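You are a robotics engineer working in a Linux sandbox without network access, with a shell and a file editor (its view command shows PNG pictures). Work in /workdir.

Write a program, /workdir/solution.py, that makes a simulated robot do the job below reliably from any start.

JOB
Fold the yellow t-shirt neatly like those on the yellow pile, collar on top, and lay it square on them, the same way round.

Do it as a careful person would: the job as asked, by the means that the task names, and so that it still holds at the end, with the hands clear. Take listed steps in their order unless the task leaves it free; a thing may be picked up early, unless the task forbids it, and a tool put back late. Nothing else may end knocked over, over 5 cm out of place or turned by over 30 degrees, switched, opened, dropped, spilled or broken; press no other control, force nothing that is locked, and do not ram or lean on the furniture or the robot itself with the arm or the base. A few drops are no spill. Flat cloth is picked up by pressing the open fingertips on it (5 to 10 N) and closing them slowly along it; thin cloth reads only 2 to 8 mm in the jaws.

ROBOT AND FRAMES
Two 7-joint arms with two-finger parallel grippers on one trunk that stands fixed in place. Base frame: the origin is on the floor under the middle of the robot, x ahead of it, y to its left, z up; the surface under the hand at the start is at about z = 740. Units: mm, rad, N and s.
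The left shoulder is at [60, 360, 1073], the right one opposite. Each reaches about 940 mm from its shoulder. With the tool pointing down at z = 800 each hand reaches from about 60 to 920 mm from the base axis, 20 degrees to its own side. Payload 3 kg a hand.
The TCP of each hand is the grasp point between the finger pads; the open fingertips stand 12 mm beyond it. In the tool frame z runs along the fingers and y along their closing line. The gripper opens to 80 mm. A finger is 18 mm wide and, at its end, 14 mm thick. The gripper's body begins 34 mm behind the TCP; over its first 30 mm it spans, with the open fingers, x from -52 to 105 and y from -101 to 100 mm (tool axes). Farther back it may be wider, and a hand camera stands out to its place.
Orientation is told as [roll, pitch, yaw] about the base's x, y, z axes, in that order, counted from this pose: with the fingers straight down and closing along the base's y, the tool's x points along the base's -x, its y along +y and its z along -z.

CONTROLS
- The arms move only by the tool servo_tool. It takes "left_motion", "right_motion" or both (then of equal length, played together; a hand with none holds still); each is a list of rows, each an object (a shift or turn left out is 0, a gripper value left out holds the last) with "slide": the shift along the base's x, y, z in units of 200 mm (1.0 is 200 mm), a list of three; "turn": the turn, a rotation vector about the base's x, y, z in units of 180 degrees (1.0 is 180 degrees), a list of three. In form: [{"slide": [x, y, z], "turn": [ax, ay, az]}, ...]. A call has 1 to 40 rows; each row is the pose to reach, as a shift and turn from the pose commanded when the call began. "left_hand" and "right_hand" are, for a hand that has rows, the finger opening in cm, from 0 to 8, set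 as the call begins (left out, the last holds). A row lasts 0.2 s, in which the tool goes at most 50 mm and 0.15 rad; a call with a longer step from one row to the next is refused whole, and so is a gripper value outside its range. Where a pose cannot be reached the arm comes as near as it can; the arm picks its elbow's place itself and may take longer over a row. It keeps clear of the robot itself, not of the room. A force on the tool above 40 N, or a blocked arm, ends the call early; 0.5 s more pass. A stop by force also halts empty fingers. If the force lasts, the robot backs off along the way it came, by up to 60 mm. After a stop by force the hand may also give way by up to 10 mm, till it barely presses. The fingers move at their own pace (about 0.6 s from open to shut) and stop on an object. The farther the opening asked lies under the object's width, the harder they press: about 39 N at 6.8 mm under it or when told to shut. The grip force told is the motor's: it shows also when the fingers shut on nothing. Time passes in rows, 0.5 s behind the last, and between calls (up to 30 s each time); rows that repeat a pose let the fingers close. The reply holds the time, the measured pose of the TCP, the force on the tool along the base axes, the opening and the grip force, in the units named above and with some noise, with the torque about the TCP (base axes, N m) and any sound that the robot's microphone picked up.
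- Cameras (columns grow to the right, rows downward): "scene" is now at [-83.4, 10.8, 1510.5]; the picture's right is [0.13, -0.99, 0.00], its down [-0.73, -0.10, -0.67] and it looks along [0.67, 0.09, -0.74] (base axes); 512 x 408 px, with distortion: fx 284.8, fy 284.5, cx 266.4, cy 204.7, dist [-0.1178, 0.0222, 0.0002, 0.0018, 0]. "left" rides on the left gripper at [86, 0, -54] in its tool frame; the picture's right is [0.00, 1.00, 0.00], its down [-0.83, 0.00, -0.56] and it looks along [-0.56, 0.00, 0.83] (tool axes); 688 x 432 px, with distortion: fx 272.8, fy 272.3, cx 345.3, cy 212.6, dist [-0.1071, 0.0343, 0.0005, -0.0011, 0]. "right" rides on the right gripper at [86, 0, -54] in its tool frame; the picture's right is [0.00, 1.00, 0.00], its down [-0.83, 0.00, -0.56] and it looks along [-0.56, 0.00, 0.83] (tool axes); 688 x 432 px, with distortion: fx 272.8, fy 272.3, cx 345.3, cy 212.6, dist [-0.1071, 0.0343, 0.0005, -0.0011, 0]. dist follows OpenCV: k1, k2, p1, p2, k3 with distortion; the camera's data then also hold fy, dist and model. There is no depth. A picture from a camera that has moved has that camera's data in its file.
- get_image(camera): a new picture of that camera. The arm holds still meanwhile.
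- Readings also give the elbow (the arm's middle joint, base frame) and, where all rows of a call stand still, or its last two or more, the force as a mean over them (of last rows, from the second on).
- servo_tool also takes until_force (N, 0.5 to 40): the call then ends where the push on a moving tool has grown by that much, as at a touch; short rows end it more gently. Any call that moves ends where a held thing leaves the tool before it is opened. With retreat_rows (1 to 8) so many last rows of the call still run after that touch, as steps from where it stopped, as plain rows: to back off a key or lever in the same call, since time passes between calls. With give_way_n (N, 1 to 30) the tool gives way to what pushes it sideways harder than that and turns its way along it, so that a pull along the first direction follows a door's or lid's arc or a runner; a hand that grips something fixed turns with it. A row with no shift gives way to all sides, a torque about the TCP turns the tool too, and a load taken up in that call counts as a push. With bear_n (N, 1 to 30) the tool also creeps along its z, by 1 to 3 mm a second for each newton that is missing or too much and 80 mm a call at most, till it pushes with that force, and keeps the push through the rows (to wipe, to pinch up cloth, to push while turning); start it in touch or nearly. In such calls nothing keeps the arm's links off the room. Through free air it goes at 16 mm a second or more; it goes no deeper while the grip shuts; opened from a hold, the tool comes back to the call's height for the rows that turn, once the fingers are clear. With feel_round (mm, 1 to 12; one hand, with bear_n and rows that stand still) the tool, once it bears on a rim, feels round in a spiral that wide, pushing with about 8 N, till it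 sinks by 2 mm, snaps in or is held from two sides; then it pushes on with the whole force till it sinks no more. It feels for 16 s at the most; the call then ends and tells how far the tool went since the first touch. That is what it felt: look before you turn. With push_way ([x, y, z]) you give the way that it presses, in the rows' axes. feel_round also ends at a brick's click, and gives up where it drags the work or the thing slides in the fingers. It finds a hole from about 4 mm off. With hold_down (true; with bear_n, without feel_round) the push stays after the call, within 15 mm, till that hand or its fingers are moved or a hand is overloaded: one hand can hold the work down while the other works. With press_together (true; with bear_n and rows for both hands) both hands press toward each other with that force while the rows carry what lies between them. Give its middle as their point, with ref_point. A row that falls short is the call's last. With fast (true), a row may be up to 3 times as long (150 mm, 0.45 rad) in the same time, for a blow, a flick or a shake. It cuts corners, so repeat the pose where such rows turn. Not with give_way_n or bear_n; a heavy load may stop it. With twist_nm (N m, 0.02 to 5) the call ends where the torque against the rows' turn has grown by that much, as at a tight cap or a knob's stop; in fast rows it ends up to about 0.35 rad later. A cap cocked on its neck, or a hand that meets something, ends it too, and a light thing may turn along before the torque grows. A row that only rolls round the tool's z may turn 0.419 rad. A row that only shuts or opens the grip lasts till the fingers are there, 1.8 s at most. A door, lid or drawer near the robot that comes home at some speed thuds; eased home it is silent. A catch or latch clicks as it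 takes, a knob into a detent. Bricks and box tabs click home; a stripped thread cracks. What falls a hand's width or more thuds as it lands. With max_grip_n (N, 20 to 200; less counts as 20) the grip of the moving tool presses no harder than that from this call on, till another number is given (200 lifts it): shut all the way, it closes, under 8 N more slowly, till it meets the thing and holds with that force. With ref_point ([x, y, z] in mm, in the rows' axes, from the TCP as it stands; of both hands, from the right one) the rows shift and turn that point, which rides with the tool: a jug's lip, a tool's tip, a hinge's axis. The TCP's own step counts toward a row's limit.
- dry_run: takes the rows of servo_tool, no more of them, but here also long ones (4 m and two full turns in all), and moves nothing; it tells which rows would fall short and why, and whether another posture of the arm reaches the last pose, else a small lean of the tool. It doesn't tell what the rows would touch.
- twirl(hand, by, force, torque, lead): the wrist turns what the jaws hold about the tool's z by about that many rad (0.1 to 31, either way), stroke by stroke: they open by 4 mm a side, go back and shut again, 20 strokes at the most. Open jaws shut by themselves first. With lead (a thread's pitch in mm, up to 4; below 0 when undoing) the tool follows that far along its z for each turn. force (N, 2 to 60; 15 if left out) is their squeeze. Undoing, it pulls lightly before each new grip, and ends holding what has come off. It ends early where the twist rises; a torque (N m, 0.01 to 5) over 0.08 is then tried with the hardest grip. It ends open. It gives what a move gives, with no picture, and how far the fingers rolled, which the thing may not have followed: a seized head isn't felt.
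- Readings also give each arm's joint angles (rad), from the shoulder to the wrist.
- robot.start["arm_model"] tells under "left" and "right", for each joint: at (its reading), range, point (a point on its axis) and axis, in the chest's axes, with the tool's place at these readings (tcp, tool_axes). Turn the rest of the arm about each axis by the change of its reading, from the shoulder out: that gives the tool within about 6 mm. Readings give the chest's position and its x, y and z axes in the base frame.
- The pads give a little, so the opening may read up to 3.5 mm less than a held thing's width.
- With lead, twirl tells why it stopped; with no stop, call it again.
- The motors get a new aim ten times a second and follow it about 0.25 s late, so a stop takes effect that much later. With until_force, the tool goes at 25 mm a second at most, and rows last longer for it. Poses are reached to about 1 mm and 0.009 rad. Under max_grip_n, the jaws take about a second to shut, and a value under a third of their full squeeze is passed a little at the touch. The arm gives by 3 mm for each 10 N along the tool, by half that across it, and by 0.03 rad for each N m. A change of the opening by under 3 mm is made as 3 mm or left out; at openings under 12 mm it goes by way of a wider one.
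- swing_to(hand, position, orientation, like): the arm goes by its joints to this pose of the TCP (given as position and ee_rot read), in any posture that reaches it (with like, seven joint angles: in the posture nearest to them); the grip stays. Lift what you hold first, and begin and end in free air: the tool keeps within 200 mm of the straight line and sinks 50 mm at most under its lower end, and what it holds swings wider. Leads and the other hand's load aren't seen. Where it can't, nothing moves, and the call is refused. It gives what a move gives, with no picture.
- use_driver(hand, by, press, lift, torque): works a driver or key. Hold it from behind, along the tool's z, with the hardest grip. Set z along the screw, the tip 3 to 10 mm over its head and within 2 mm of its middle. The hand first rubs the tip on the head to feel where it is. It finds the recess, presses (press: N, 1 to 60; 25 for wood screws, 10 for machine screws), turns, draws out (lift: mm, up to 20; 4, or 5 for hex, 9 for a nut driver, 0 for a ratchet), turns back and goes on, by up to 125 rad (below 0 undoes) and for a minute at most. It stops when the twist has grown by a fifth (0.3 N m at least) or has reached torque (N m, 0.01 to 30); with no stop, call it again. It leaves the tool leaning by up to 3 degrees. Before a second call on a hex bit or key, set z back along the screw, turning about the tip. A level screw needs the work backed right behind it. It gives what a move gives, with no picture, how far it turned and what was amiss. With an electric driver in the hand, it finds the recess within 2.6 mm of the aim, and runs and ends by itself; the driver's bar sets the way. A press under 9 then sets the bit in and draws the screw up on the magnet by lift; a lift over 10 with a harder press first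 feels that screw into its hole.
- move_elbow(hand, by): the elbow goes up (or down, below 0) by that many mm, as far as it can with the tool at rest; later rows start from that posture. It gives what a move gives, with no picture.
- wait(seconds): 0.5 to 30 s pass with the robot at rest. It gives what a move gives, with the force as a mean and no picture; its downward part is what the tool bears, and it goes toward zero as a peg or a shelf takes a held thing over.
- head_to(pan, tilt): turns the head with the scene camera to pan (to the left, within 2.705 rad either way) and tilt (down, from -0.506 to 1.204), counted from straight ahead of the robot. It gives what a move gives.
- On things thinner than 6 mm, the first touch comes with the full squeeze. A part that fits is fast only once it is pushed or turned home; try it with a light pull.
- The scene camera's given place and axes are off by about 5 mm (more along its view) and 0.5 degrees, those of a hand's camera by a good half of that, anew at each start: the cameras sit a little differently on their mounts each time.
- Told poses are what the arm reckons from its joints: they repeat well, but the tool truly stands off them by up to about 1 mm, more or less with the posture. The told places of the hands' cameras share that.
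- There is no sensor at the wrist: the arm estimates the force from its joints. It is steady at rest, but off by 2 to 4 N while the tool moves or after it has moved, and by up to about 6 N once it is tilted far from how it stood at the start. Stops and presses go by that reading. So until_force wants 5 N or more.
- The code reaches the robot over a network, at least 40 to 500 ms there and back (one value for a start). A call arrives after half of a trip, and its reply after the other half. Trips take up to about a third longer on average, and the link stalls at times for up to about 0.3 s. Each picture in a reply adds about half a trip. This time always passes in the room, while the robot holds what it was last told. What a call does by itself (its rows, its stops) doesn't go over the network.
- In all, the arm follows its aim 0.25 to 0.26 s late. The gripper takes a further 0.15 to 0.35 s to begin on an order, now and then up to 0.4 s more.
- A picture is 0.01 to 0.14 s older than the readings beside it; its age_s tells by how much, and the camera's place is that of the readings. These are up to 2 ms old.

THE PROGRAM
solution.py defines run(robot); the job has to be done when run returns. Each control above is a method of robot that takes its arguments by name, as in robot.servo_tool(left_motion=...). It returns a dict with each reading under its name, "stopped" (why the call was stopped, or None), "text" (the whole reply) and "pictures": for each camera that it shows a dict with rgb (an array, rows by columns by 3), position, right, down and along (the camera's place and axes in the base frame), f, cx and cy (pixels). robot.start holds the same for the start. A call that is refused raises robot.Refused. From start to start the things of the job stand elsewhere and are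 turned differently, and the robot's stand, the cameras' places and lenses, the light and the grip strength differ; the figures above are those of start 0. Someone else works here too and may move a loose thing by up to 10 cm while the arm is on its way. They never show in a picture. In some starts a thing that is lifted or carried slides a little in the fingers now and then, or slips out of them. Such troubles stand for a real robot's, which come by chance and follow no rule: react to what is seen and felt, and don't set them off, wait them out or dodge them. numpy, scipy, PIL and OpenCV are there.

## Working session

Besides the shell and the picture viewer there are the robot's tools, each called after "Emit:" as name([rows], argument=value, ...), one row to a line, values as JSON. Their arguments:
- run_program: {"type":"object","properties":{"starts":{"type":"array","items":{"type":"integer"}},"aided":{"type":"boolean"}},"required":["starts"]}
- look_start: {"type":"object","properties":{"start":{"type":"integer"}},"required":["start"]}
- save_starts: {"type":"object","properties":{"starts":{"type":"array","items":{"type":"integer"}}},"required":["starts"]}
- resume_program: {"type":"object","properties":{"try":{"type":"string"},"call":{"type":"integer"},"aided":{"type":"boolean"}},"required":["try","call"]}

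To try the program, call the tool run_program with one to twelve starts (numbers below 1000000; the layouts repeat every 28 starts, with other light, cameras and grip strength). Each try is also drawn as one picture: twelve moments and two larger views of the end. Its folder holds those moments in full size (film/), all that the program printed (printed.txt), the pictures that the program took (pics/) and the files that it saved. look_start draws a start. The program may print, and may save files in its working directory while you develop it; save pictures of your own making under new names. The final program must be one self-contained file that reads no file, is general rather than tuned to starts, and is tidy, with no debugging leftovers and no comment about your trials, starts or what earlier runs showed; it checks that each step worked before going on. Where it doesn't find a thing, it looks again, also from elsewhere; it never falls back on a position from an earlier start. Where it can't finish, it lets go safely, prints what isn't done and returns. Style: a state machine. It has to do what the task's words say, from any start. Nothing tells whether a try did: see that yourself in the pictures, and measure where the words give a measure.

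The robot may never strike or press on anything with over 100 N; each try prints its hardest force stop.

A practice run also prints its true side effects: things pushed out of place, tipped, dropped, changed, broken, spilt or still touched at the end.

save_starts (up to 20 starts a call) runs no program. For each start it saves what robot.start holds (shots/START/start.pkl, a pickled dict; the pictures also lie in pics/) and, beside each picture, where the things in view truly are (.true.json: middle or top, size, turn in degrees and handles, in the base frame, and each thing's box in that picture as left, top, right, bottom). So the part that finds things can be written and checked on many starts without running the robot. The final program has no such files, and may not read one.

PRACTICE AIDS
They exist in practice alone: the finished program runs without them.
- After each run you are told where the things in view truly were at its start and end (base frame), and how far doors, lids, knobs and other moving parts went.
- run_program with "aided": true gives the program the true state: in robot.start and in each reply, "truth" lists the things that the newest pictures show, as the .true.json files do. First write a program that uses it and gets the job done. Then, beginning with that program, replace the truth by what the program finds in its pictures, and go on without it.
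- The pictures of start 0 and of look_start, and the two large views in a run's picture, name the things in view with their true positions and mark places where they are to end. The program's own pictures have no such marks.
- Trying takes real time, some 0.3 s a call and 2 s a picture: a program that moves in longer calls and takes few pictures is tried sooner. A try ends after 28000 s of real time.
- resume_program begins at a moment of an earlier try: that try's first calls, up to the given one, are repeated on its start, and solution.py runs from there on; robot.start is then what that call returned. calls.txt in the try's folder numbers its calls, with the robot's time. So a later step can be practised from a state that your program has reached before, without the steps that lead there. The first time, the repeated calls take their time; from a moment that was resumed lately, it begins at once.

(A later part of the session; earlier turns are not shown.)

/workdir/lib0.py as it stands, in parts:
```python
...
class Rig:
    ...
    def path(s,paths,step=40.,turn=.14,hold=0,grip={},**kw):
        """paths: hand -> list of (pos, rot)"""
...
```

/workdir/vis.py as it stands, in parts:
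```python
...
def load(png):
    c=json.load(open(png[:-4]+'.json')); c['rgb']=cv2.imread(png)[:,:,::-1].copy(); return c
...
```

View /workdir/v/a.png

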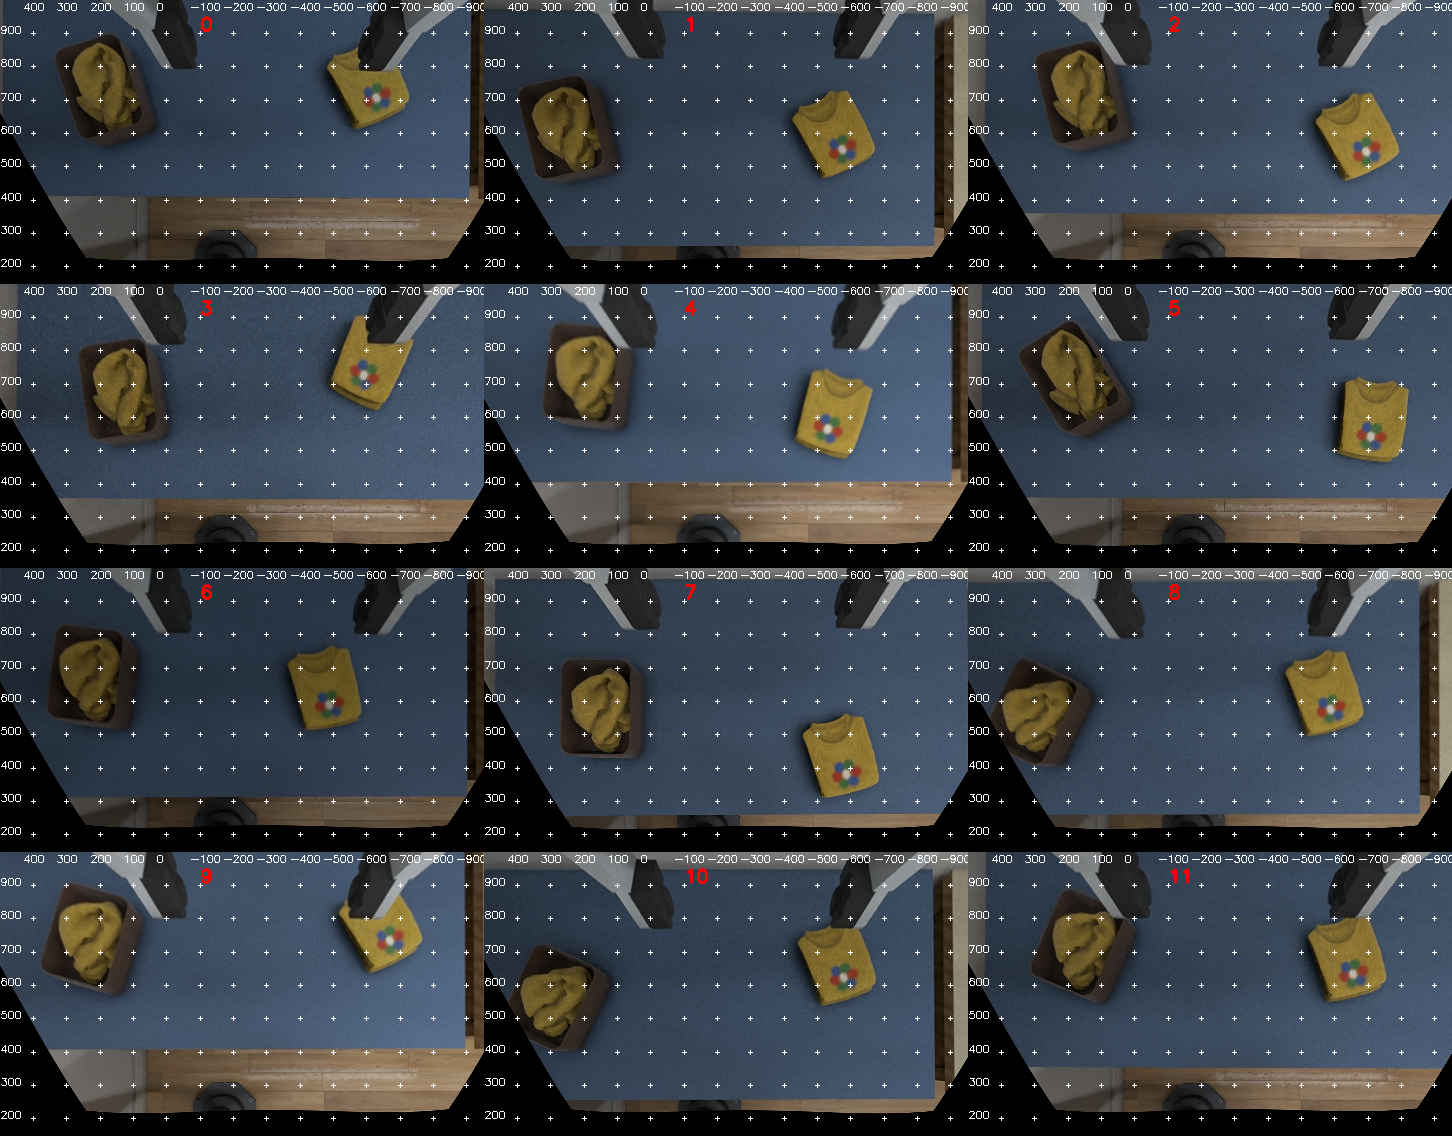

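```bash
cd /workdir && cat > shirt.py <<'EOF'
"""Fold the yellow t-shirt from the basket and lay it on the yellow pile."""
import cv2
import numpy as np
from scipy import ndimage
from scipy.optimize import least_squares
from scipy.spatial.transform import Rotation

HANDS = ("left", "right")
OTHER = {"left": "right", "right": "left"}
SIDE = {"left": 1, "right": -1}
DOWN = np.diag([-1.0, 1.0, -1.0])

TABLE = 740.0
RIM = TABLE + 60
PILE_TOP = TABLE + 40

OUTLINE = np.array([[0, 0], [157, 0], [155, 250], [200, 240], [245, 330], [140, 385], [60, 405], [0, 395]], float)
HEM, CUFF = OUTLINE[1], OUTLINE[4]
LENGTH = OUTLINE[:, 1].max()

CELL = 2.0
ORIGIN = np.array([100.0, -1000.0])
GRID = ORIGIN + CELL * np.stack(np.meshgrid(np.arange(520), np.arange(800), indexing="ij"), -1)

P = dict(regrasps=4, shake=0, apex_back=35, opening=40, depth=10, fold_cuff=80, fold_hem=74, bend=10,
         half_open=50, half_depth=12, half_across=0, carry_open=56, carry_depth=14, stop=None)


def note(*words):
    pass


class Setback(Exception):
    """A step did not work."""


# ---------------------------------------------------------------- geometry

def unit(v):
    v = np.asarray(v, float)
    return v / np.linalg.norm(v)


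def perp(v):
    return np.array([-v[1], v[0]])


def heading(v):
    return np.degrees(np.arctan2(v[1], v[0]))


def toward(degrees):
    return np.array([np.cos(np.radians(degrees)), np.sin(np.radians(degrees))])


def wrap(degrees, period=360):
    return (degrees + period / 2) % period - period / 2


def at(xy, z):
    return np.array([xy[0], xy[1], z], float)


def attitude(yaw, pitch=0.0):
    return Rotation.from_euler("xyz", [0, pitch, yaw], degrees=True)


def shoulder(hand):
    return np.array([60.0, 360.0 * SIDE[hand], 1073.0])


def azimuth(hand, point):
    return heading(np.asarray(point[:2]) - shoulder(hand)[:2])


def extension(hand, point, turn):
    """Distance from the shoulder to the wrist that this pose of the tool needs."""
    along = turn.apply(DOWN[:, 2])
    arm = np.asarray(point) - 207 * along - shoulder(hand)
    return np.linalg.norm(arm - 88 * unit(arm - along * (arm @ along)))


def reaching(hand, point, yaw, least=0):
    """Pose with this yaw, leaning away from the shoulder as far as the reach asks for."""
    axis = at(-perp(toward(azimuth(hand, point))), 0)
    for lean in range(least, 71, 2):
        turn = Rotation.from_rotvec(axis * np.radians(lean)) * attitude(yaw)
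        if extension(hand, point, turn) < 695:
            break
    return np.asarray(point, float), turn


# ---------------------------------------------------------------- pictures

def project(picture, points):
    rel = np.asarray(points, float) - picture["position"]
    depth = rel @ np.asarray(picture["along"])
    x = rel @ np.asarray(picture["right"]) / np.maximum(depth, 1e-3)
    y = rel @ np.asarray(picture["down"]) / np.maximum(depth, 1e-3)
    k1, k2, p1, p2, k3 = picture["dist"]
    r2 = x * x + y * y
    gain = 1 + r2 * (k1 + r2 * (k2 + r2 * k3))
    u = picture["f"] * (x * gain + 2 * p1 * x * y + p2 * (r2 + 2 * x * x)) + picture["cx"]
    v = picture["fy"] * (y * gain + p1 * (r2 + 2 * y * y) + 2 * p2 * x * y) + picture["cy"]
    hidden = (depth < 1) | (r2 > 4)
    return np.where(hidden, -1e3, u).astype(np.float32), np.where(hidden, -1e3, v).astype(np.float32)


def white_balance(rgb):
    image = cv2.GaussianBlur(rgb, (0, 0), 1).astype(np.float32)
    light = image.max(2)
    grey = (image.min(2) > 0.8 * light) & (light > np.percentile(light, 60)) & (light < 245)
    if grey.sum() < 200:
        return np.ones(3, np.float32)
    return 1 / np.median(image[grey] / image[grey][:, 1:2], 0)


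def colours(image):
    """Masks of the shirts' yellow, the red and green of their print, and the table's blue."""
    hue, sat, light = cv2.split(cv2.cvtColor(image, cv2.COLOR_RGB2HSV))
    lit = light > 0.05
    yellow = (hue > 35) & (hue < 64) & (sat > 0.45) & lit
    red = (np.abs(wrap(hue)) < 12) & (sat > 0.5) & lit
    green = (hue >= 64) & (hue < 160) & (sat > 0.35) & lit
    blue = (hue > 185) & (hue < 255) & (sat > 0.12)
    return yellow, red, green, blue


def disc(radius):
    size = 2 * int(round(radius / CELL)) + 1
    return cv2.getStructuringElement(cv2.MORPH_ELLIPSE, (size, size))


def morph(mask, operation, radius):
    return cv2.morphologyEx(mask.astype(np.uint8), operation, disc(radius)) > 0


def area(mask):
    return mask.sum() * CELL ** 2


def blobs(mask, least):
    labels, count = ndimage.label(mask)
    sizes = np.bincount(labels.ravel())[1:] * CELL ** 2
    return [labels == i + 1 for i in np.argsort(-sizes) if sizes[i] >= least]


def filled(polygon):
    cells = np.round((np.asarray(polygon) - ORIGIN) / CELL * 8).astype(np.int32)[:, ::-1]
    return cv2.fillPoly(np.zeros(GRID.shape[:2], np.uint8), [cells], 1, shift=3) > 0


def convex(mask):
    return filled(cv2.convexHull(GRID[mask].astype(np.float32))[:, 0])


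def distance_map(mask):
    """Signed distance to the mask's border, below zero inside."""
    def depth(m):
        return cv2.distanceTransform(m.astype(np.uint8), cv2.DIST_L2, 5)
    return CELL * np.where(mask, 0.5 - depth(mask), depth(~mask) - 0.5)


def value_at(field, points):
    cells = (np.asarray(points)[..., :2] - ORIGIN) / CELL
    return ndimage.map_coordinates(field, np.moveaxis(cells, -1, 0), order=1, mode="nearest")


class Shot:
    """One picture with its colours set right."""

    def __init__(self, picture, gain, on_hand):
        self.picture = picture
        self.image = cv2.GaussianBlur(picture["rgb"].astype(np.float32), (0, 0), 0.8) * gain / 255
        self.clear_rows = picture["cy"] + 0.36 * picture["fy"] if on_hand else self.image.shape[0]

    def shows_cloth(self, points):
        yellow, red, green, _ = colours(self.image)
        u, v = project(self.picture, points)
        return ndimage.map_coordinates((yellow | red | green).astype(np.uint8), [v, u], order=0) > 0

    def plan(self, z):
        return Plan(self, z)


class Plan:
    """A picture redrawn from above, for things at one height."""

    def __init__(self, shot, z):
        u, v = project(shot.picture, np.dstack([GRID, np.full(GRID.shape[:2], z)]))
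        self.seen = (u > 1) & (v > 1) & (u < shot.image.shape[1] - 2) & (v < shot.clear_rows - 2)
        self.image = cv2.remap(shot.image, u, v, cv2.INTER_LINEAR)
        yellow, red, green, blue = (m & self.seen for m in colours(self.image))
        near_yellow = morph(morph(yellow, cv2.MORPH_OPEN, 3), cv2.MORPH_DILATE, 30)
        self.red = morph(red & near_yellow, cv2.MORPH_OPEN, 4)
        cloth = morph(yellow | self.red | (green & near_yellow), cv2.MORPH_CLOSE, 2)
        self.cloth = morph(ndimage.binary_fill_holes(cloth), cv2.MORPH_OPEN, 3)
        self.table = morph(blue & ~self.cloth, cv2.MORPH_OPEN, 4)


class Frame:
    """Axes on the table: u across a garment, v from its hem or fold toward its collar."""

    def __init__(self, origin, angle):
        self.origin, self.angle = np.asarray(origin, float), angle
        self.v = toward(angle)
        self.u = -perp(self.v)

    def world(self, local):
        return self.origin + np.asarray(local, float) @ np.array([self.u, self.v])

    def local(self, world):
        return (np.asarray(world)[..., :2] - self.origin) @ np.array([self.u, self.v]).T


class Block(Frame):
    """The rectangle of a folded garment; its origin is the middle of the end away from the collar."""

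    def __init__(self, mask, angle):
        points = GRID[mask]
        super().__init__(points.mean(0), angle)
        for _ in range(4):
            u, v = self.local(points).T
            levels = np.linspace(*np.percentile(v, [15, 85]), 15)
            sides = np.array([[u[row].min(), u[row].max()] for row in np.abs(v - levels[:, None]) < 3])
            slope, middle = np.polyfit(levels, sides.mean(1), 1)
            super().__init__(self.world([middle, 0]), self.angle - np.degrees(np.arctan(slope)))
        u, v = self.local(points).T
        self.width = np.median(sides[:, 1] - sides[:, 0]) + CELL
        levels = np.linspace(-0.42, 0.42, 15) * self.width
        ends = np.array([[v[row].min(), v[row].max()] for row in np.abs(u - levels[:, None]) < 3 if row.any()])
        first, last = np.median(ends[:, 0]), np.percentile(ends[:, 1], 80)
        self.length = last - first + CELL
        self.origin = self.world([0, first - CELL / 2])
        self.middle = self.world([0, self.length / 2])
        u, v = self.local(points).T
        beyond = np.maximum(np.abs(u) - self.width / 2, np.abs(v - self.length / 2) - self.length / 2)
        self.sticks_out = np.sort(beyond)[-10]
        self.fill = area(mask) / (self.width * self.length)
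        self.mask = mask

    def __repr__(self):
        return "Block(%.0f,%.0f a%.1f %.0fx%.0f out%.0f fill%.2f)" % (
            *self.middle, self.angle, self.width, self.length, self.sticks_out, self.fill)


def border(polygon, spacing=10):
    parts = [np.linspace(a, b, int(np.linalg.norm(b - a) / spacing) + 1, endpoint=False)
             for a, b in zip(polygon[:-1], polygon[1:])]
    return np.vstack(parts)


class Spread(Frame):
    """The shirt's outline fitted to a mask; of its -u half only the part beyond `cut` counts."""

    def __init__(self, mask, guess, cut):
        field = distance_map(mask)
        half = border(OUTLINE)
        whole = np.vstack([half, half * [-1, 1]])
        whole = whole[whole[:, 0] > cut]
        weight = np.where(np.abs(whole[:, 0]) > HEM[0] + 2, 0.3, 1.0)

        def misfit(pose):
            return weight * value_at(field, Frame(pose[:2], pose[2]).world(whole))

        fits = [least_squares(misfit, [*guess.origin, guess.angle + turn], loss="cauchy", f_scale=6,
                              diff_step=1e-3, max_nfev=30) for turn in (-8, 0, 8)]
        pose = min(fits, key=lambda fit: fit.cost).x
        super().__init__(pose[:2], pose[2])
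        self.points = self.local(GRID[mask])
        counts = self.local(GRID)[..., 0] > cut
        model = filled(self.world(np.vstack([OUTLINE, OUTLINE[::-1] * [-1, 1]])))
        self.overlap = (model & mask & counts).sum() / ((model | mask) & counts).sum()
        self.error = value_at(field, self.world(whole))
        self.whole = whole
        self.mask = mask

    def corner(self, direction):
        reach = self.points @ unit(direction)
        return self.points[reach > reach.max() - 3].mean(0)

    def hem(self, side=1):
        return self.corner([side, -1])

    def cuff(self, side=1):
        return self.corner([0.85 * side, 0.5])


# ---------------------------------------------------------------- the arms

class Arms:
    """Moves in the base frame, and what the hands hold."""

    def __init__(self, robot):
        self.robot, self.now = robot, robot.start
        self.holding = set()

    def position(self, hand):
        return np.array(self.now[hand + "_position"], float)

    def turn(self, hand):
        return Rotation.from_euler("xyz", self.now[hand + "_ee_rot"])

    def has_cloth(self, hand):
        return 0.8 < self.now[hand + "_finger_gap"] < 30

    def call(self, tool, **arguments):
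        reply = getattr(self.robot, tool)(**arguments)
        if "left_position" in reply:
            self.now = reply
        return reply

    def rows(self, hand, start, end, count):
        """Poses from start to end; the turn about the vertical takes the way that the wrist allows."""
        def split(point, turn):
            x, y, z, w = turn.as_quat()
            centre = azimuth(hand, point) - 45 * SIDE[hand]
            yaw = centre + wrap(np.degrees(2 * np.arctan2(z, w)) - centre)
            return np.r_[point, (turn * attitude(yaw).inv()).as_rotvec(), np.radians(yaw)]

        a, b = split(*start), split(*end)
        if count is None:
            return np.linalg.norm(b[:3] - a[:3]), np.linalg.norm(b[3:] - a[3:])
        return [(s[:3], Rotation.from_rotvec(s[3:6]) * attitude(np.degrees(s[6])))
                for s in np.linspace(a, b, count + 1)[1:]]

    def move(self, ways, step=45.0, grip=None, pause=0, rest=0, **options):
        """Take each hand along its list of poses; `pause` and `rest` are still rows before and after."""
        last = {h: (self.position(h), self.turn(h)) for h in ways}
        poses = {h: [last[h]] * pause for h in ways}
        for goals in zip(*ways.values()):
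            goals = {h: (np.asarray(p, float), last[h][1] if q is None else q) for h, (p, q) in zip(ways, goals)}
            spans = np.array([self.rows(h, last[h], goals[h], None) for h in ways])
            count = max(1, int(np.ceil((spans / [step, 0.135]).max())))
            for h in ways:
                poses[h] += self.rows(h, last[h], goals[h], count)
            last = goals
        for h in ways:
            poses[h] += [last[h]] * rest
        for h, opening in (grip or {}).items():
            options[h + "_hand"] = opening / 10
            if opening > 0:
                self.holding.discard(h)
        for first in range(0, max(map(len, poses.values())), 40):
            for h in ways:
                point, back = self.position(h), self.turn(h).inv()
                options[h + "_motion"] = [
                    {"slide": ((p - point) / 200).tolist(), "turn": ((q * back).as_rotvec() / np.pi).tolist()}
                    for p, q in poses[h][first:first + 40]]
            stopped = self.call("servo_tool", **options)["stopped"]
            lost = {h for h in self.holding if not self.has_cloth(h)}
            if lost:
                self.holding -= lost
                raise Setback("the cloth slipped out of the %s hand" % " and ".join(sorted(lost)))
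            if stopped and "until_force" in options:
                return
            if stopped:
                raise Setback("a move was stopped: %s" % stopped)

    def stay(self, hands, rows=1, **options):
        self.move({h: [] for h in hands}, rest=rows, **options)

    def close(self, hands, **options):
        """Shut these hands; tell whether each has cloth."""
        self.stay(hands, grip={h: 0 for h in hands}, **options)
        self.holding |= {h for h in hands if self.has_cloth(h)}
        return self.holding >= set(hands)


# ---------------------------------------------------------------- the job

def sideways(hand, pitch=-75):
    return attitude(-75 * SIDE[hand], pitch)


class Job:
    def __init__(self, robot):
        self.arms = Arms(robot)
        self.gain = {name: white_balance(p["rgb"]) for name, p in robot.start["pictures"].items()}

    # ---- seeing

    def shot(self, camera):
        picture = self.arms.call("get_image", camera=camera)["pictures"][camera]
        return Shot(picture, self.gain[camera], camera != "scene")

    def viewpoint(self, hand, target, height, yaw):
        point = at(np.asarray(target) + toward(yaw) * (95 - 0.22 * height), TABLE + height - 68)
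        turn = attitude(yaw, 10)
        while extension(hand, point, turn) > 700:
            point[:2] -= 5 * toward(azimuth(hand, point))
        return point, turn

    def parked(self, hand):
        y = self.left_limit + 200 if hand == "left" else self.right_limit - 100
        return np.array([430.0, y, 1100.0]), attitude(-60 * SIDE[hand])

    def look(self, hand, target, height=480, yaw=0):
        """Picture of a place on the table; an idle other hand goes out of the way."""
        ways = {hand: [self.viewpoint(hand, target, height, yaw)]}
        if OTHER[hand] not in self.arms.holding:
            ways[OTHER[hand]] = [self.parked(OTHER[hand])]
        self.arms.move(ways, step=48, grip={h: 80 for h in ways}, rest=1)
        return self.shot(hand)

    def shirt_in(self, plan):
        found = blobs(plan.cloth & self.top & ~morph(self.pile.mask, cv2.MORPH_DILATE, 16), 6000)
        if not found:
            raise Setback("the shirt is not where it was put")
        return found[0]

    def measure_pile(self, shot, around):
        low, high = shot.plan(TABLE + 6), shot.plan(PILE_TOP - 2)
        found = blobs(low.cloth & high.cloth, 20000)
        mask = min(found, key=lambda m: np.linalg.norm(GRID[m].mean(0) - around))
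        angle = heading(GRID[mask].mean(0) - GRID[mask & high.red].mean(0))
        return Block(mask, angle)

    # ---- handling

    def pinch_pose(self, hand, point, yaw):
        """Pose to pinch here with about this yaw, within reach and clear of the basket."""
        body = np.array([[x, y, -34] for x in (-45, 35) for y in (-100, -50, 0, 50, 100)]
                        + [[105, y, -34] for y in (-25, 25)]) @ DOWN
        point = at(point, TABLE + 12)
        options = []
        for swing in range(-60, 61, 10):
            if not -200 < (yaw + swing - azimuth(hand, point)) * SIDE[hand] < 108:
                continue
            for pitch in range(-18, 31, 3):
                turn = attitude(yaw + swing, pitch)
                corners = point + turn.apply(body)
                overlap = np.minimum(RIM + 5 - corners[:, 2], 8 - value_at(self.to_basket, corners)).max()
                strain = extension(hand, point, turn) - 705
                cost = abs(swing) + 0.8 * abs(pitch) + 5 * max(overlap, 0) + 8 * max(strain, 0)
                options.append((cost, yaw + swing, pitch))
        cost, yaw, pitch = min(options)
        note("pinch", hand, point.round(), "cost %.0f yaw %.0f pitch %d" % (cost, yaw, pitch))
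        return yaw, attitude(yaw, pitch)

    def pinch(self, spots, opening, thickness=4):
        """Press the open fingertips on the cloth and close them; spots are hand: (point, yaw)."""
        arms, ways, yaws = self.arms, {}, {}
        for hand, (point, yaw) in spots.items():
            yaws[hand], turn = self.pinch_pose(hand, point, yaw)
            ways[hand] = [reaching(hand, at(point, TABLE + 170), yaws[hand])]
            ways[hand] += [(at(point, TABLE + z), turn) for z in (90, 34 + thickness, 15 + thickness)]
        arms.move(ways, step=48, grip={h: opening for h in spots})
        arms.stay(spots, rows=4, bear_n=8)
        if not arms.close(spots, bear_n=8):
            raise Setback("a pinch caught nothing")
        return yaws

    def let_go(self, hands, opening=36):
        arms = self.arms
        ways = {h: [(arms.position(h) + [0, 0, 40], None), (arms.position(h) + [0, 0, 110], None)] for h in hands}
        arms.move(ways, grip={h: opening for h in hands}, pause=4)

    def tighten(self, most):
        """Part the hands till the cloth between them is taut; gives their distance."""
        arms = self.arms
        line = arms.position("left") - arms.position("right")
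        extra = unit(line) * max(most - np.linalg.norm(line), 10) / 2
        arms.move({h: [(arms.position(h) + SIDE[h] * extra, None)] for h in HANDS}, step=5, until_force=6)
        span = np.linalg.norm(arms.position("left") - arms.position("right"))
        note("span %.0f -> %.0f" % (np.linalg.norm(line), span))
        return span

    def swing_over(self, hinges, ends, yaws):
        """Carry each hand in an arc over its hinge point to its end point."""
        arms, ways = self.arms, {}
        for hand, hinge in hinges.items():
            start, end = arms.position(hand), ends[hand]
            rise = 0.85 * np.linalg.norm(start[:2] - hinge)
            ways[hand] = []
            for t in np.linspace(0, 1, 11)[1:]:
                across = (1 - np.cos(np.pi * t)) / 2
                point = start + (end - start) * across
                point[2] = max(point[2], TABLE + 15 + rise * np.sin(np.pi * t))
                ways[hand].append(reaching(hand, point, yaws[hand][0] + (yaws[hand][1] - yaws[hand][0]) * across))
        arms.move(ways, step=30, rest=1)

    # ---- states

    def survey(self):
        arms = self.arms
        arms.move({"left": [self.viewpoint("left", (520, 180), 520, 0)],
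                   "right": [self.viewpoint("right", (520, -330), 520, 0)]}, step=48, rest=1)
        plan = self.shot("right").plan(TABLE)
        table = blobs(plan.table, 100000)[0]
        self.near = np.median([GRID[:, j, 0][table[:, j]].min() for j in np.flatnonzero(table.any(0))])
        self.top = (GRID[..., 0] > self.near + 3) & (GRID[..., 0] < self.near + 700)
        self.top &= GRID[..., 1] > GRID[table][:, 1].min()
        things = [GRID[m].mean(0) for m in blobs(plan.cloth & self.top, 8000)]
        heap, pile = max(things, key=lambda p: p[1]), min(things, key=lambda p: p[1])
        arms.move({"left": [self.viewpoint("left", heap, 450, 0)],
                   "right": [self.viewpoint("right", pile, 400, 0)]}, step=48, rest=1)
        self.pile = self.measure_pile(self.shot("right"), pile)
        shot = self.shot("left")
        plan = shot.plan(RIM)
        solid = morph(convex(blobs(plan.table, 50000)[0]) & ~plan.table & plan.seen, cv2.MORPH_OPEN, 20)
        self.basket = convex(min(blobs(solid, 20000), key=lambda m: np.linalg.norm(GRID[m].mean(0) - heap)))
        self.to_basket = distance_map(self.basket)
        self.left_limit = GRID[self.basket][:, 1].min()
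        self.right_limit = GRID[self.pile.mask][:, 1].max()
        self.middle = (self.left_limit + self.right_limit) / 2
        self.crease = max(self.near + 18, 400)
        room = self.left_limit - self.right_limit - LENGTH
        self.collar = self.left_limit - np.clip(0.6 * room, 10, 45)
        self.heap = GRID[self.shirt_in(shot.plan(RIM + 15))].mean(0)
        note("near", self.near, "limits", self.left_limit, self.right_limit, self.pile, "heap", self.heap.round())
        return self.pick_up

    def pick_up(self):
        arms, hand = self.arms, "left"
        if value_at(self.to_basket, [self.heap])[0] < 0:
            arms.move({hand: [reaching(hand, at(self.heap, z), 0) for z in (RIM + 80, RIM + 8)]},
                      step=48, grip={hand: 80})
            if not arms.close([hand]):
                raise Setback("the grip in the basket caught nothing")
        else:
            hand = "right"
            self.pinch({hand: (self.heap, 45)}, 60, thickness=16)
        arms.move({hand: [reaching(hand, at(self.heap, 1150), 0 if hand == "left" else 45, least=10)]}, step=48)
        return self.shake_out

    def lowest_point(self, holder):
        """Let the free hand face the hanging shirt's lower end and find it with two cameras."""
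        arms, hand = self.arms, OTHER[holder]
        top = arms.position(holder)
        scene = self.shot("scene")
        sheet = np.array([[top[0], top[1] + dy, z] for dy in range(-120, 121, 5) for z in range(930, int(top[2]), 5)])
        sheet = sheet[scene.shows_cloth(sheet)]
        if len(sheet) < 100:
            raise Setback("nothing hangs from the hand")
        low = np.sort(sheet[:, 2])[3]
        ahead = sideways(hand).apply(DOWN[:, 2])
        arms.move({hand: [(at(top, low) - 250 * ahead, sideways(hand))]}, step=48, grip={hand: 80})
        steps = np.arange(-150, 150, 5.0)
        cloud = np.stack(np.meshgrid(top[0] + steps, top[1] + steps, low + np.arange(-80, 100, 5.0)), -1).reshape(-1, 3)
        for camera in (hand, "scene"):
            cloud = cloud[self.shot(camera).shows_cloth(cloud)]
        if len(cloud) < 50:
            raise Setback("the lower end of the shirt was not found")
        low = np.sort(cloud[:, 2])[5]
        return at(np.median(cloud[cloud[:, 2] < low + 14], 0), low + 18), ahead

    def shake_out(self):
        """Pass the shirt from hand to hand by its lowest point till it hangs between two far corners."""
        arms = self.arms
        holder = min(arms.holding)
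        x, y = 560, -80
        arms.call("head_to", pan=-0.1, tilt=0.5)
        done = 0
        for _ in range(9):
            hand = OTHER[holder]
            arms.move({holder: [((x, y, 1500), sideways(holder, -40))],
                       hand: [((480, y + SIDE[hand] * 380, 1200), sideways(hand))]},
                      step=48, grip={hand: 80}, pause=4 if hand in arms.holding else 0, rest=2)
            tip, ahead = self.lowest_point(holder)
            arms.move({hand: [(tip - 100 * ahead, None), (tip + 5 * ahead, None)]})
            if not arms.close([hand]):
                arms.move({hand: [(tip - 200 * ahead, None)]}, grip={hand: 80}, pause=3)
                continue
            done += 1
            self.span = np.linalg.norm(tip - arms.position(holder))
            note("regrasp", done, hand, "length %.0f" % self.span)
            if done >= P["regrasps"] and self.span > 350:
                return self.find_hem
            arms.move({h: [((x, y + SIDE[h] * 0.4 * self.span, 1330), sideways(h, -45))] for h in HANDS}, step=48)
            holder = hand
        raise Setback("the shirt would not hang free")

    def find_hem(self):
        """Lay the shirt down as a triangle; its tip is the second corner of the hem."""
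        arms, half = self.arms, self.span / 2
        y = max(self.left_limit + 50 - half, self.middle)
        x = self.near + 30 if self.near > 370 else 400
        ways = {}
        for h in HANDS:
            own, yaw = y + SIDE[h] * half, -80 * SIDE[h]
            ways[h] = [((560, y + SIDE[h] * 0.9 * half, 1250), sideways(h, -40)),
                       reaching(h, (x + 270, own, 1080), yaw, least=20)]
        arms.move(ways, rest=2)
        arms.move({h: [reaching(h, (x + dx, y + SIDE[h] * half, z), -85 * SIDE[h], least=6)
                       for dx, z in ((230, 1010), (40, 830), (0, 795))] for h in HANDS}, step=35)
        arms.call("head_to", pan=-0.15, tilt=0.8)
        points = GRID[self.shirt_in(self.shot("scene").plan(TABLE + 8))]
        far = points[points[:, 0] > points[:, 0].max() - 45]
        keeper = "left" if far[:, 1].mean() > y else "right"
        hand = OTHER[keeper]
        note("hem hand", keeper, "apex at %.2f" % ((far[:, 1].mean() - y) / half))
        self.let_go([hand], 60)
        shot = self.look(hand, (x + 110, y + SIDE[hand] * 40), 400, -60 * SIDE[hand])
        mask = self.shirt_in(shot.plan(TABLE + 8))
        held = arms.position(keeper)[:2]
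        points = GRID[mask] - held
        lateral = points[:, 1] * SIDE[hand]
        distance = np.linalg.norm(points, axis=1)
        angle = np.degrees(np.arctan2(points[:, 0], lateral))
        edge = angle[(distance > 150) & (distance < 300)].max()
        on_edge = (distance > 100) & (distance < 310) & (distance * np.radians(edge - angle) < 22)
        corner = points[on_edge][distance[on_edge].argmax()]
        along = unit(corner)
        outward = perp(along) * -SIDE[hand]
        spot = held + corner - P["apex_back"] * along
        band = np.abs((GRID[mask] - spot) @ along) < 8
        spot = spot + outward * (((GRID[mask][band] - spot) @ outward).max() - 6)
        note("corner", (held + corner).round(), "spot", spot.round())
        preferred = azimuth(hand, spot) - 45 * SIDE[hand]
        self.pinch({hand: (spot, preferred + wrap(heading(outward) - 90 - preferred, 180))}, 36, thickness=8)
        return self.spread

    def spread(self):
        """Let the shirt hang from its hem and draw it onto the table."""
        arms = self.arms
        half = np.linalg.norm((arms.position("left") - arms.position("right"))[:2]) / 2 - 5
        y = max(self.middle, self.left_limit - 250)
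        arms.move({h: [(arms.position(h) + [0, 0, 90], None),
                       reaching(h, (600, y + SIDE[h] * half, 1230), -85 * SIDE[h], least=15)] for h in HANDS})
        half = self.tighten(340) / 2 - 4
        if P["shake"]:
            arms.move({h: [((600 + dx, y + SIDE[h] * half, 1230 + dz), None) for dx, dz in
                           ((0, 0), (60, 60), (-40, -20), (60, 60), (-40, -20), (0, 0))] for h in HANDS},
                      step=140, fast=True, rest=3)
        self.shot("scene")
        x = max(self.near + 25, 360)
        arms.move({h: [reaching(h, (x + 410, y + SIDE[h] * half, 1190), -85 * SIDE[h], least=15)] for h in HANDS},
                  rest=2)
        arms.move({h: [reaching(h, (x + dx, y + SIDE[h] * half, z), -85 * SIDE[h], least=8)
                       for dx, z in ((390, 1130), (40, 790), (0, 768))] for h in HANDS}, step=35)
        self.let_go(HANDS)
        shot = self.look("right", (x + 200, y), 480, 60)
        plan = shot.plan(TABLE + 6)
        mask = self.shirt_in(plan)
        self.shirt = Spread(mask, Frame((x - 15, y), 0), -300)
        self.face_up = area(plan.red & mask) > 300
        note("spread overlap %.2f area %.0f face_up %d" % (self.shirt.overlap, area(mask), self.face_up))
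        if self.shirt.overlap < 0.6:
            raise Setback("the shirt did not open")
        self.side, self.neat = -1, False
        return self.turn_over

    def take_side(self, side):
        """Pinch a cuff with the left hand and the hem's corner below it with the right."""
        shirt = self.shirt
        cuff, hem = shirt.cuff(side), shirt.hem(side)
        note("cuff", cuff.round(), "hem", hem.round())
        spots = {"left": cuff - (P["depth"] + 6) * unit([side, 0.3]), "right": hem + [-P["depth"] * side, 16]}
        square = {h: shirt.angle - 90 - 90 * SIDE[h] for h in HANDS}
        yaws = self.pinch({h: (shirt.world(spots[h]), square[h]) for h in HANDS}, P["opening"])
        return spots, {h: yaws[h] - square[h] for h in HANDS}

    def turn_over(self):
        """Lift the shirt by one side and draw it toward the robot; face down, fold that side in at once."""
        arms, shirt, side = self.arms, self.shirt, self.side
        spots, skew = self.take_side(side)
        flips = side > 0
        if flips:
            skew = {h: -skew[h] for h in HANDS}
        yaw = {h: -90 * SIDE[h] + skew[h] for h in HANDS}
        span = np.linalg.norm((arms.position("left") - arms.position("right"))[:2]) - 6
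        out = {h: abs(spots[h][0]) - P["opening"] / 2 for h in HANDS}
        if not self.neat:
            out = {"left": CUFF[0] - 45, "right": HEM[0] - 30}
        lead = out["left"] - out["right"]
        hem_y = self.collar - LENGTH + 16

        def pose(hand, x, z, least=0):
            y = hem_y + (np.sqrt(span ** 2 - lead ** 2) if hand == "left" else 0)
            return reaching(hand, (x, y, z), yaw[hand], least)

        hang = {h: TABLE + CUFF[0] + out[h] for h in HANDS}
        rise = {h: [reaching(h, arms.position(h) + at(-side * 40 * shirt.u, 110),
                             shirt.angle - 90 - 90 * SIDE[h] + (-skew[h] if flips else skew[h]))] for h in HANDS}
        arms.move({h: rise[h] + [pose(h, 640, hang[h] + 60, 10)] for h in HANDS})
        span = self.tighten(400) - 8
        self.shot("scene")
        arms.move({h: [pose(h, self.crease + 400, hang[h] + 30, 10)] for h in HANDS}, rest=3)
        axis = self.crease + P["fold_cuff"]
        arms.move({h: [pose(h, self.crease + 380, hang[h] - 15, 10), pose(h, axis - out[h] + 30, TABLE + 50),
                       pose(h, axis - out[h], TABLE + 28)] for h in HANDS}, step=35)
        self.face_up = self.face_up != flips
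        self.folded = self.neat and not self.face_up
        if self.folded:
            fold = {"left": P["fold_cuff"], "right": P["fold_hem"]}
            hinges = {h: np.array([axis - fold[h], arms.position(h)[1]]) for h in HANDS}
            ends = {h: at(hinges[h] + [out[h] - fold[h] - P["bend"], 0], TABLE + 26) for h in HANDS}
            self.swing_over(hinges, ends, {h: (yaw[h], yaw[h] - 2 * skew[h]) for h in HANDS})
        self.let_go(HANDS)
        self.guess = Frame((axis, self.collar - LENGTH), 90)
        return self.inspect

    def inspect(self):
        shot = self.look("right", self.guess.world([60, LENGTH / 2]), 460, 60)
        plan = shot.plan(TABLE + 6)
        mask = self.shirt_in(plan)
        self.shirt = shirt = Spread(mask, self.guess, -55)
        self.face_up = area(plan.red & mask) > 300
        off = [np.linalg.norm(shirt.cuff() - CUFF), np.linalg.norm(shirt.hem() - HEM)]
        note("inspect overlap %.2f face_up %d folded %d angle %.1f origin %s off %s worst %.0f %.0f" % (
            shirt.overlap, self.face_up, self.folded, shirt.angle, shirt.origin.round(), np.round(off),
            shirt.error.min(), shirt.error.max()))
        if shirt.overlap < 0.6:
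            raise Setback("the shirt does not lie open")
        self.neat = shirt.overlap > 0.82 and off[0] < 55 and off[1] < 35
        self.side = 1
        if self.folded and self.neat and not self.face_up:
            return self.fold_far_side
        return self.turn_over

    def fold_far_side(self):
        arms, shirt = self.arms, self.shirt
        u, v = shirt.points.T
        levels = np.arange(40, 341, 20)
        slope, first = np.polyfit(levels, [u[np.abs(v - level) < 4].min() for level in levels], 1)
        note("near fold at hem %.0f at collar %.0f" % (first, first + slope * LENGTH))
        spots, skew = self.take_side(1)
        hinges, ends, yaws = {}, {}, {}
        for h, fold in (("left", P["fold_cuff"]), ("right", P["fold_hem"])):
            level = spots[h][1]
            line = fold + 0.7 * (first + slope * level + fold + 3)
            flap = spots[h][0] - P["opening"] / 2 - line
            hinges[h] = shirt.world([line, level])
            ends[h] = at(shirt.world([line - flap + P["bend"], level]), TABLE + 30)
            square = shirt.angle - 90 - 90 * SIDE[h]
            yaws[h] = (square + skew[h], square - skew[h])
        self.swing_over(hinges, ends, yaws)
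        self.let_go(HANDS)
        shot = self.look("right", shirt.world([0, LENGTH / 2]), 400, 0)
        self.strip = Block(self.shirt_in(shot.plan(TABLE + 10)), shirt.angle)
        note("strip", self.strip)
        return self.fold_in_half

    def fold_in_half(self):
        strip = self.strip
        if P["half_across"]:
            spot, yaw, grip = strip.world([0, 14]), strip.angle, 14
        else:
            spot, yaw, grip = strip.world([0, P["half_depth"]]), strip.angle - 90, P["half_depth"] + P["half_open"] / 2
        yaw = self.pinch({"right": (spot, yaw)}, P["half_open"], thickness=10)["right"]
        end = at(strip.world([0, strip.length - grip]), TABLE + 38)
        self.swing_over({"right": strip.middle}, {"right": end}, {"right": (yaw, yaw)})
        self.let_go(["right"], 44)
        shot = self.look("right", strip.world([0, 0.75 * strip.length]), 360, 0)
        self.packet = Block(self.shirt_in(shot.plan(TABLE + 16)), strip.angle)
        note("packet", self.packet)
        return self.stack

    def stack(self):
        arms, packet, hand = self.arms, self.packet, "right"
        self.pile = pile = self.measure_pile(self.look(hand, self.pile.middle, 400, 0), self.pile.middle)
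        note("pile", pile)
        spot = packet.world([0, P["carry_depth"]])
        yaw = self.pinch({hand: (spot, packet.angle - 90)}, P["carry_open"], thickness=22)[hand]
        hang = packet.length - P["carry_depth"]
        arms.move({hand: [reaching(hand, at(packet.world([0, along * hang]), TABLE + 15 + up * hang), yaw)
                          for along, up in ((0.15, 0.35), (0.4, 0.75), (0.75, 1.0), (0.8, 1.4))]}, step=30)
        self.shot("scene")
        yaw += wrap(pile.angle - (packet.angle - 180))

        def pose(along, z, least=0):
            return reaching(hand, at(pile.world([0, along]), z), yaw, least)

        arms.move({hand: [pose(pile.length + 25, PILE_TOP + hang + 45, 10)]}, step=30, rest=4)
        self.shot("scene")
        arms.move({hand: [pose(pile.length + 15, PILE_TOP + hang - 5, 10), pose(55, PILE_TOP + 60),
                          pose(P["carry_depth"], PILE_TOP + 28)]}, step=20, rest=1)
        self.shot("scene")
        self.let_go([hand], 56)
        shot = self.look(hand, pile.middle, 400, 0)
        plan = shot.plan(PILE_TOP + 12)
        note("result", Block(min(blobs(plan.cloth, 20000), key=lambda m: np.linalg.norm(GRID[m].mean(0) - pile.middle)), pile.angle))
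        return None

    def recover(self):
        arms = self.arms
        if arms.holding:
            if len(arms.holding) == 2:
                self.let_go(["left"], 60)
            holder = min(arms.holding)
            arms.move({h: [(at(arms.position(h), max(arms.position(h)[2], 1100)), None)] for h in HANDS})
            return self.shake_out
        self.let_go(HANDS, 60)
        shot = self.look("right", (580, self.middle), 520, 0)
        mask = self.shirt_in(shot.plan(TABLE + 15))
        points = GRID[distance_map(mask) < -22]
        self.heap = points[np.argmin(np.linalg.norm(points - (560, self.middle - 300), axis=1))]
        return self.pick_up


def run(robot):
    job = Job(robot)
    state = job.survey
    while state and job.arms.now["time"] < P.get("limit", 330):
        note("STATE", state.__name__)
        try:
            state = state()
        except Setback as trouble:
            note("SETBACK", trouble)
            state = job.recover
        if state and state.__name__ == P["stop"]:
            break
EOF
cat > dev.py <<'EOF'
import json,time,pickle,traceback
import numpy as np
class Logged:
    """Dev proxy: logs each call and the truth to log.txt."""
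    def __init__(s,robot):
        s._r=robot; s.start=robot.start; s.Refused=robot.Refused; s._f=open('log.txt','w'); s._n=0; s._t=time.time(); s.last=robot.start; s._p=0
    def say(s,*a): print(*a,file=s._f,flush=True)
    def __getattr__(s,name):
        def call(**kw):
            r=getattr(s._r,name)(**kw); s._n+=1
            if 'left_position' in r: s.last=r
            L=s.last; f=lambda v:'('+','.join('%.0f'%x for x in v)+')'
            ex=' '.join(f'{k}={v}' for k,v in kw.items() if not k.endswith('motion'))
            s.say(f"[{s._n}] t={L['time']:.1f} real={time.time()-s._t:.0f} {name if name!='servo_tool' else ''} {ex} "+' '.join(f"{h[0].upper()}{f(L[h+'_position'])} g{L[h+'_finger_gap']} F{f(L[h+'_wrist_force'])}" for h in('left','right'))+(f" STOP {r['stopped']}" if r.get('stopped') else '')+(' SHORT '+r['text'][:300].replace('\n',' ') if 'short' in r.get('text','') else ''))
            if name=='get_image':
                s.say('  PIC',s._p,kw['camera'],json.dumps(r.get('truth',[]))); s._p+=1
            return r
        return call
def which_start(robot):
    for s in range(28):
        d=pickle.load(open(f'/workdir/shots/{s}/start.pkl','rb'))
        if np.allclose(d['left_position'],robot.start['left_position'],atol=1): return s
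    return -1
def launch(robot,module,variant=lambda st:{}):
    st=which_start(robot); robot=Logged(robot)
    v=variant(st); module.P.update(v); robot.say('# VARIANT',st,v)
    module.note=lambda *a:robot.say('#',*a)
    try: module.run(robot)
    except Exception: robot.say('# CRASH',traceback.format_exc()); print('CRASH')
EOF
cat > solution.py <<'EOF'
import sys
sys.path.insert(0,'/workdir')
import shirt,dev
def run(robot):
    dev.launch(robot,shirt,lambda st:dict(stop='pick_up'))
EOF
python3 -c "import shirt"
```

```text
(no output)
```

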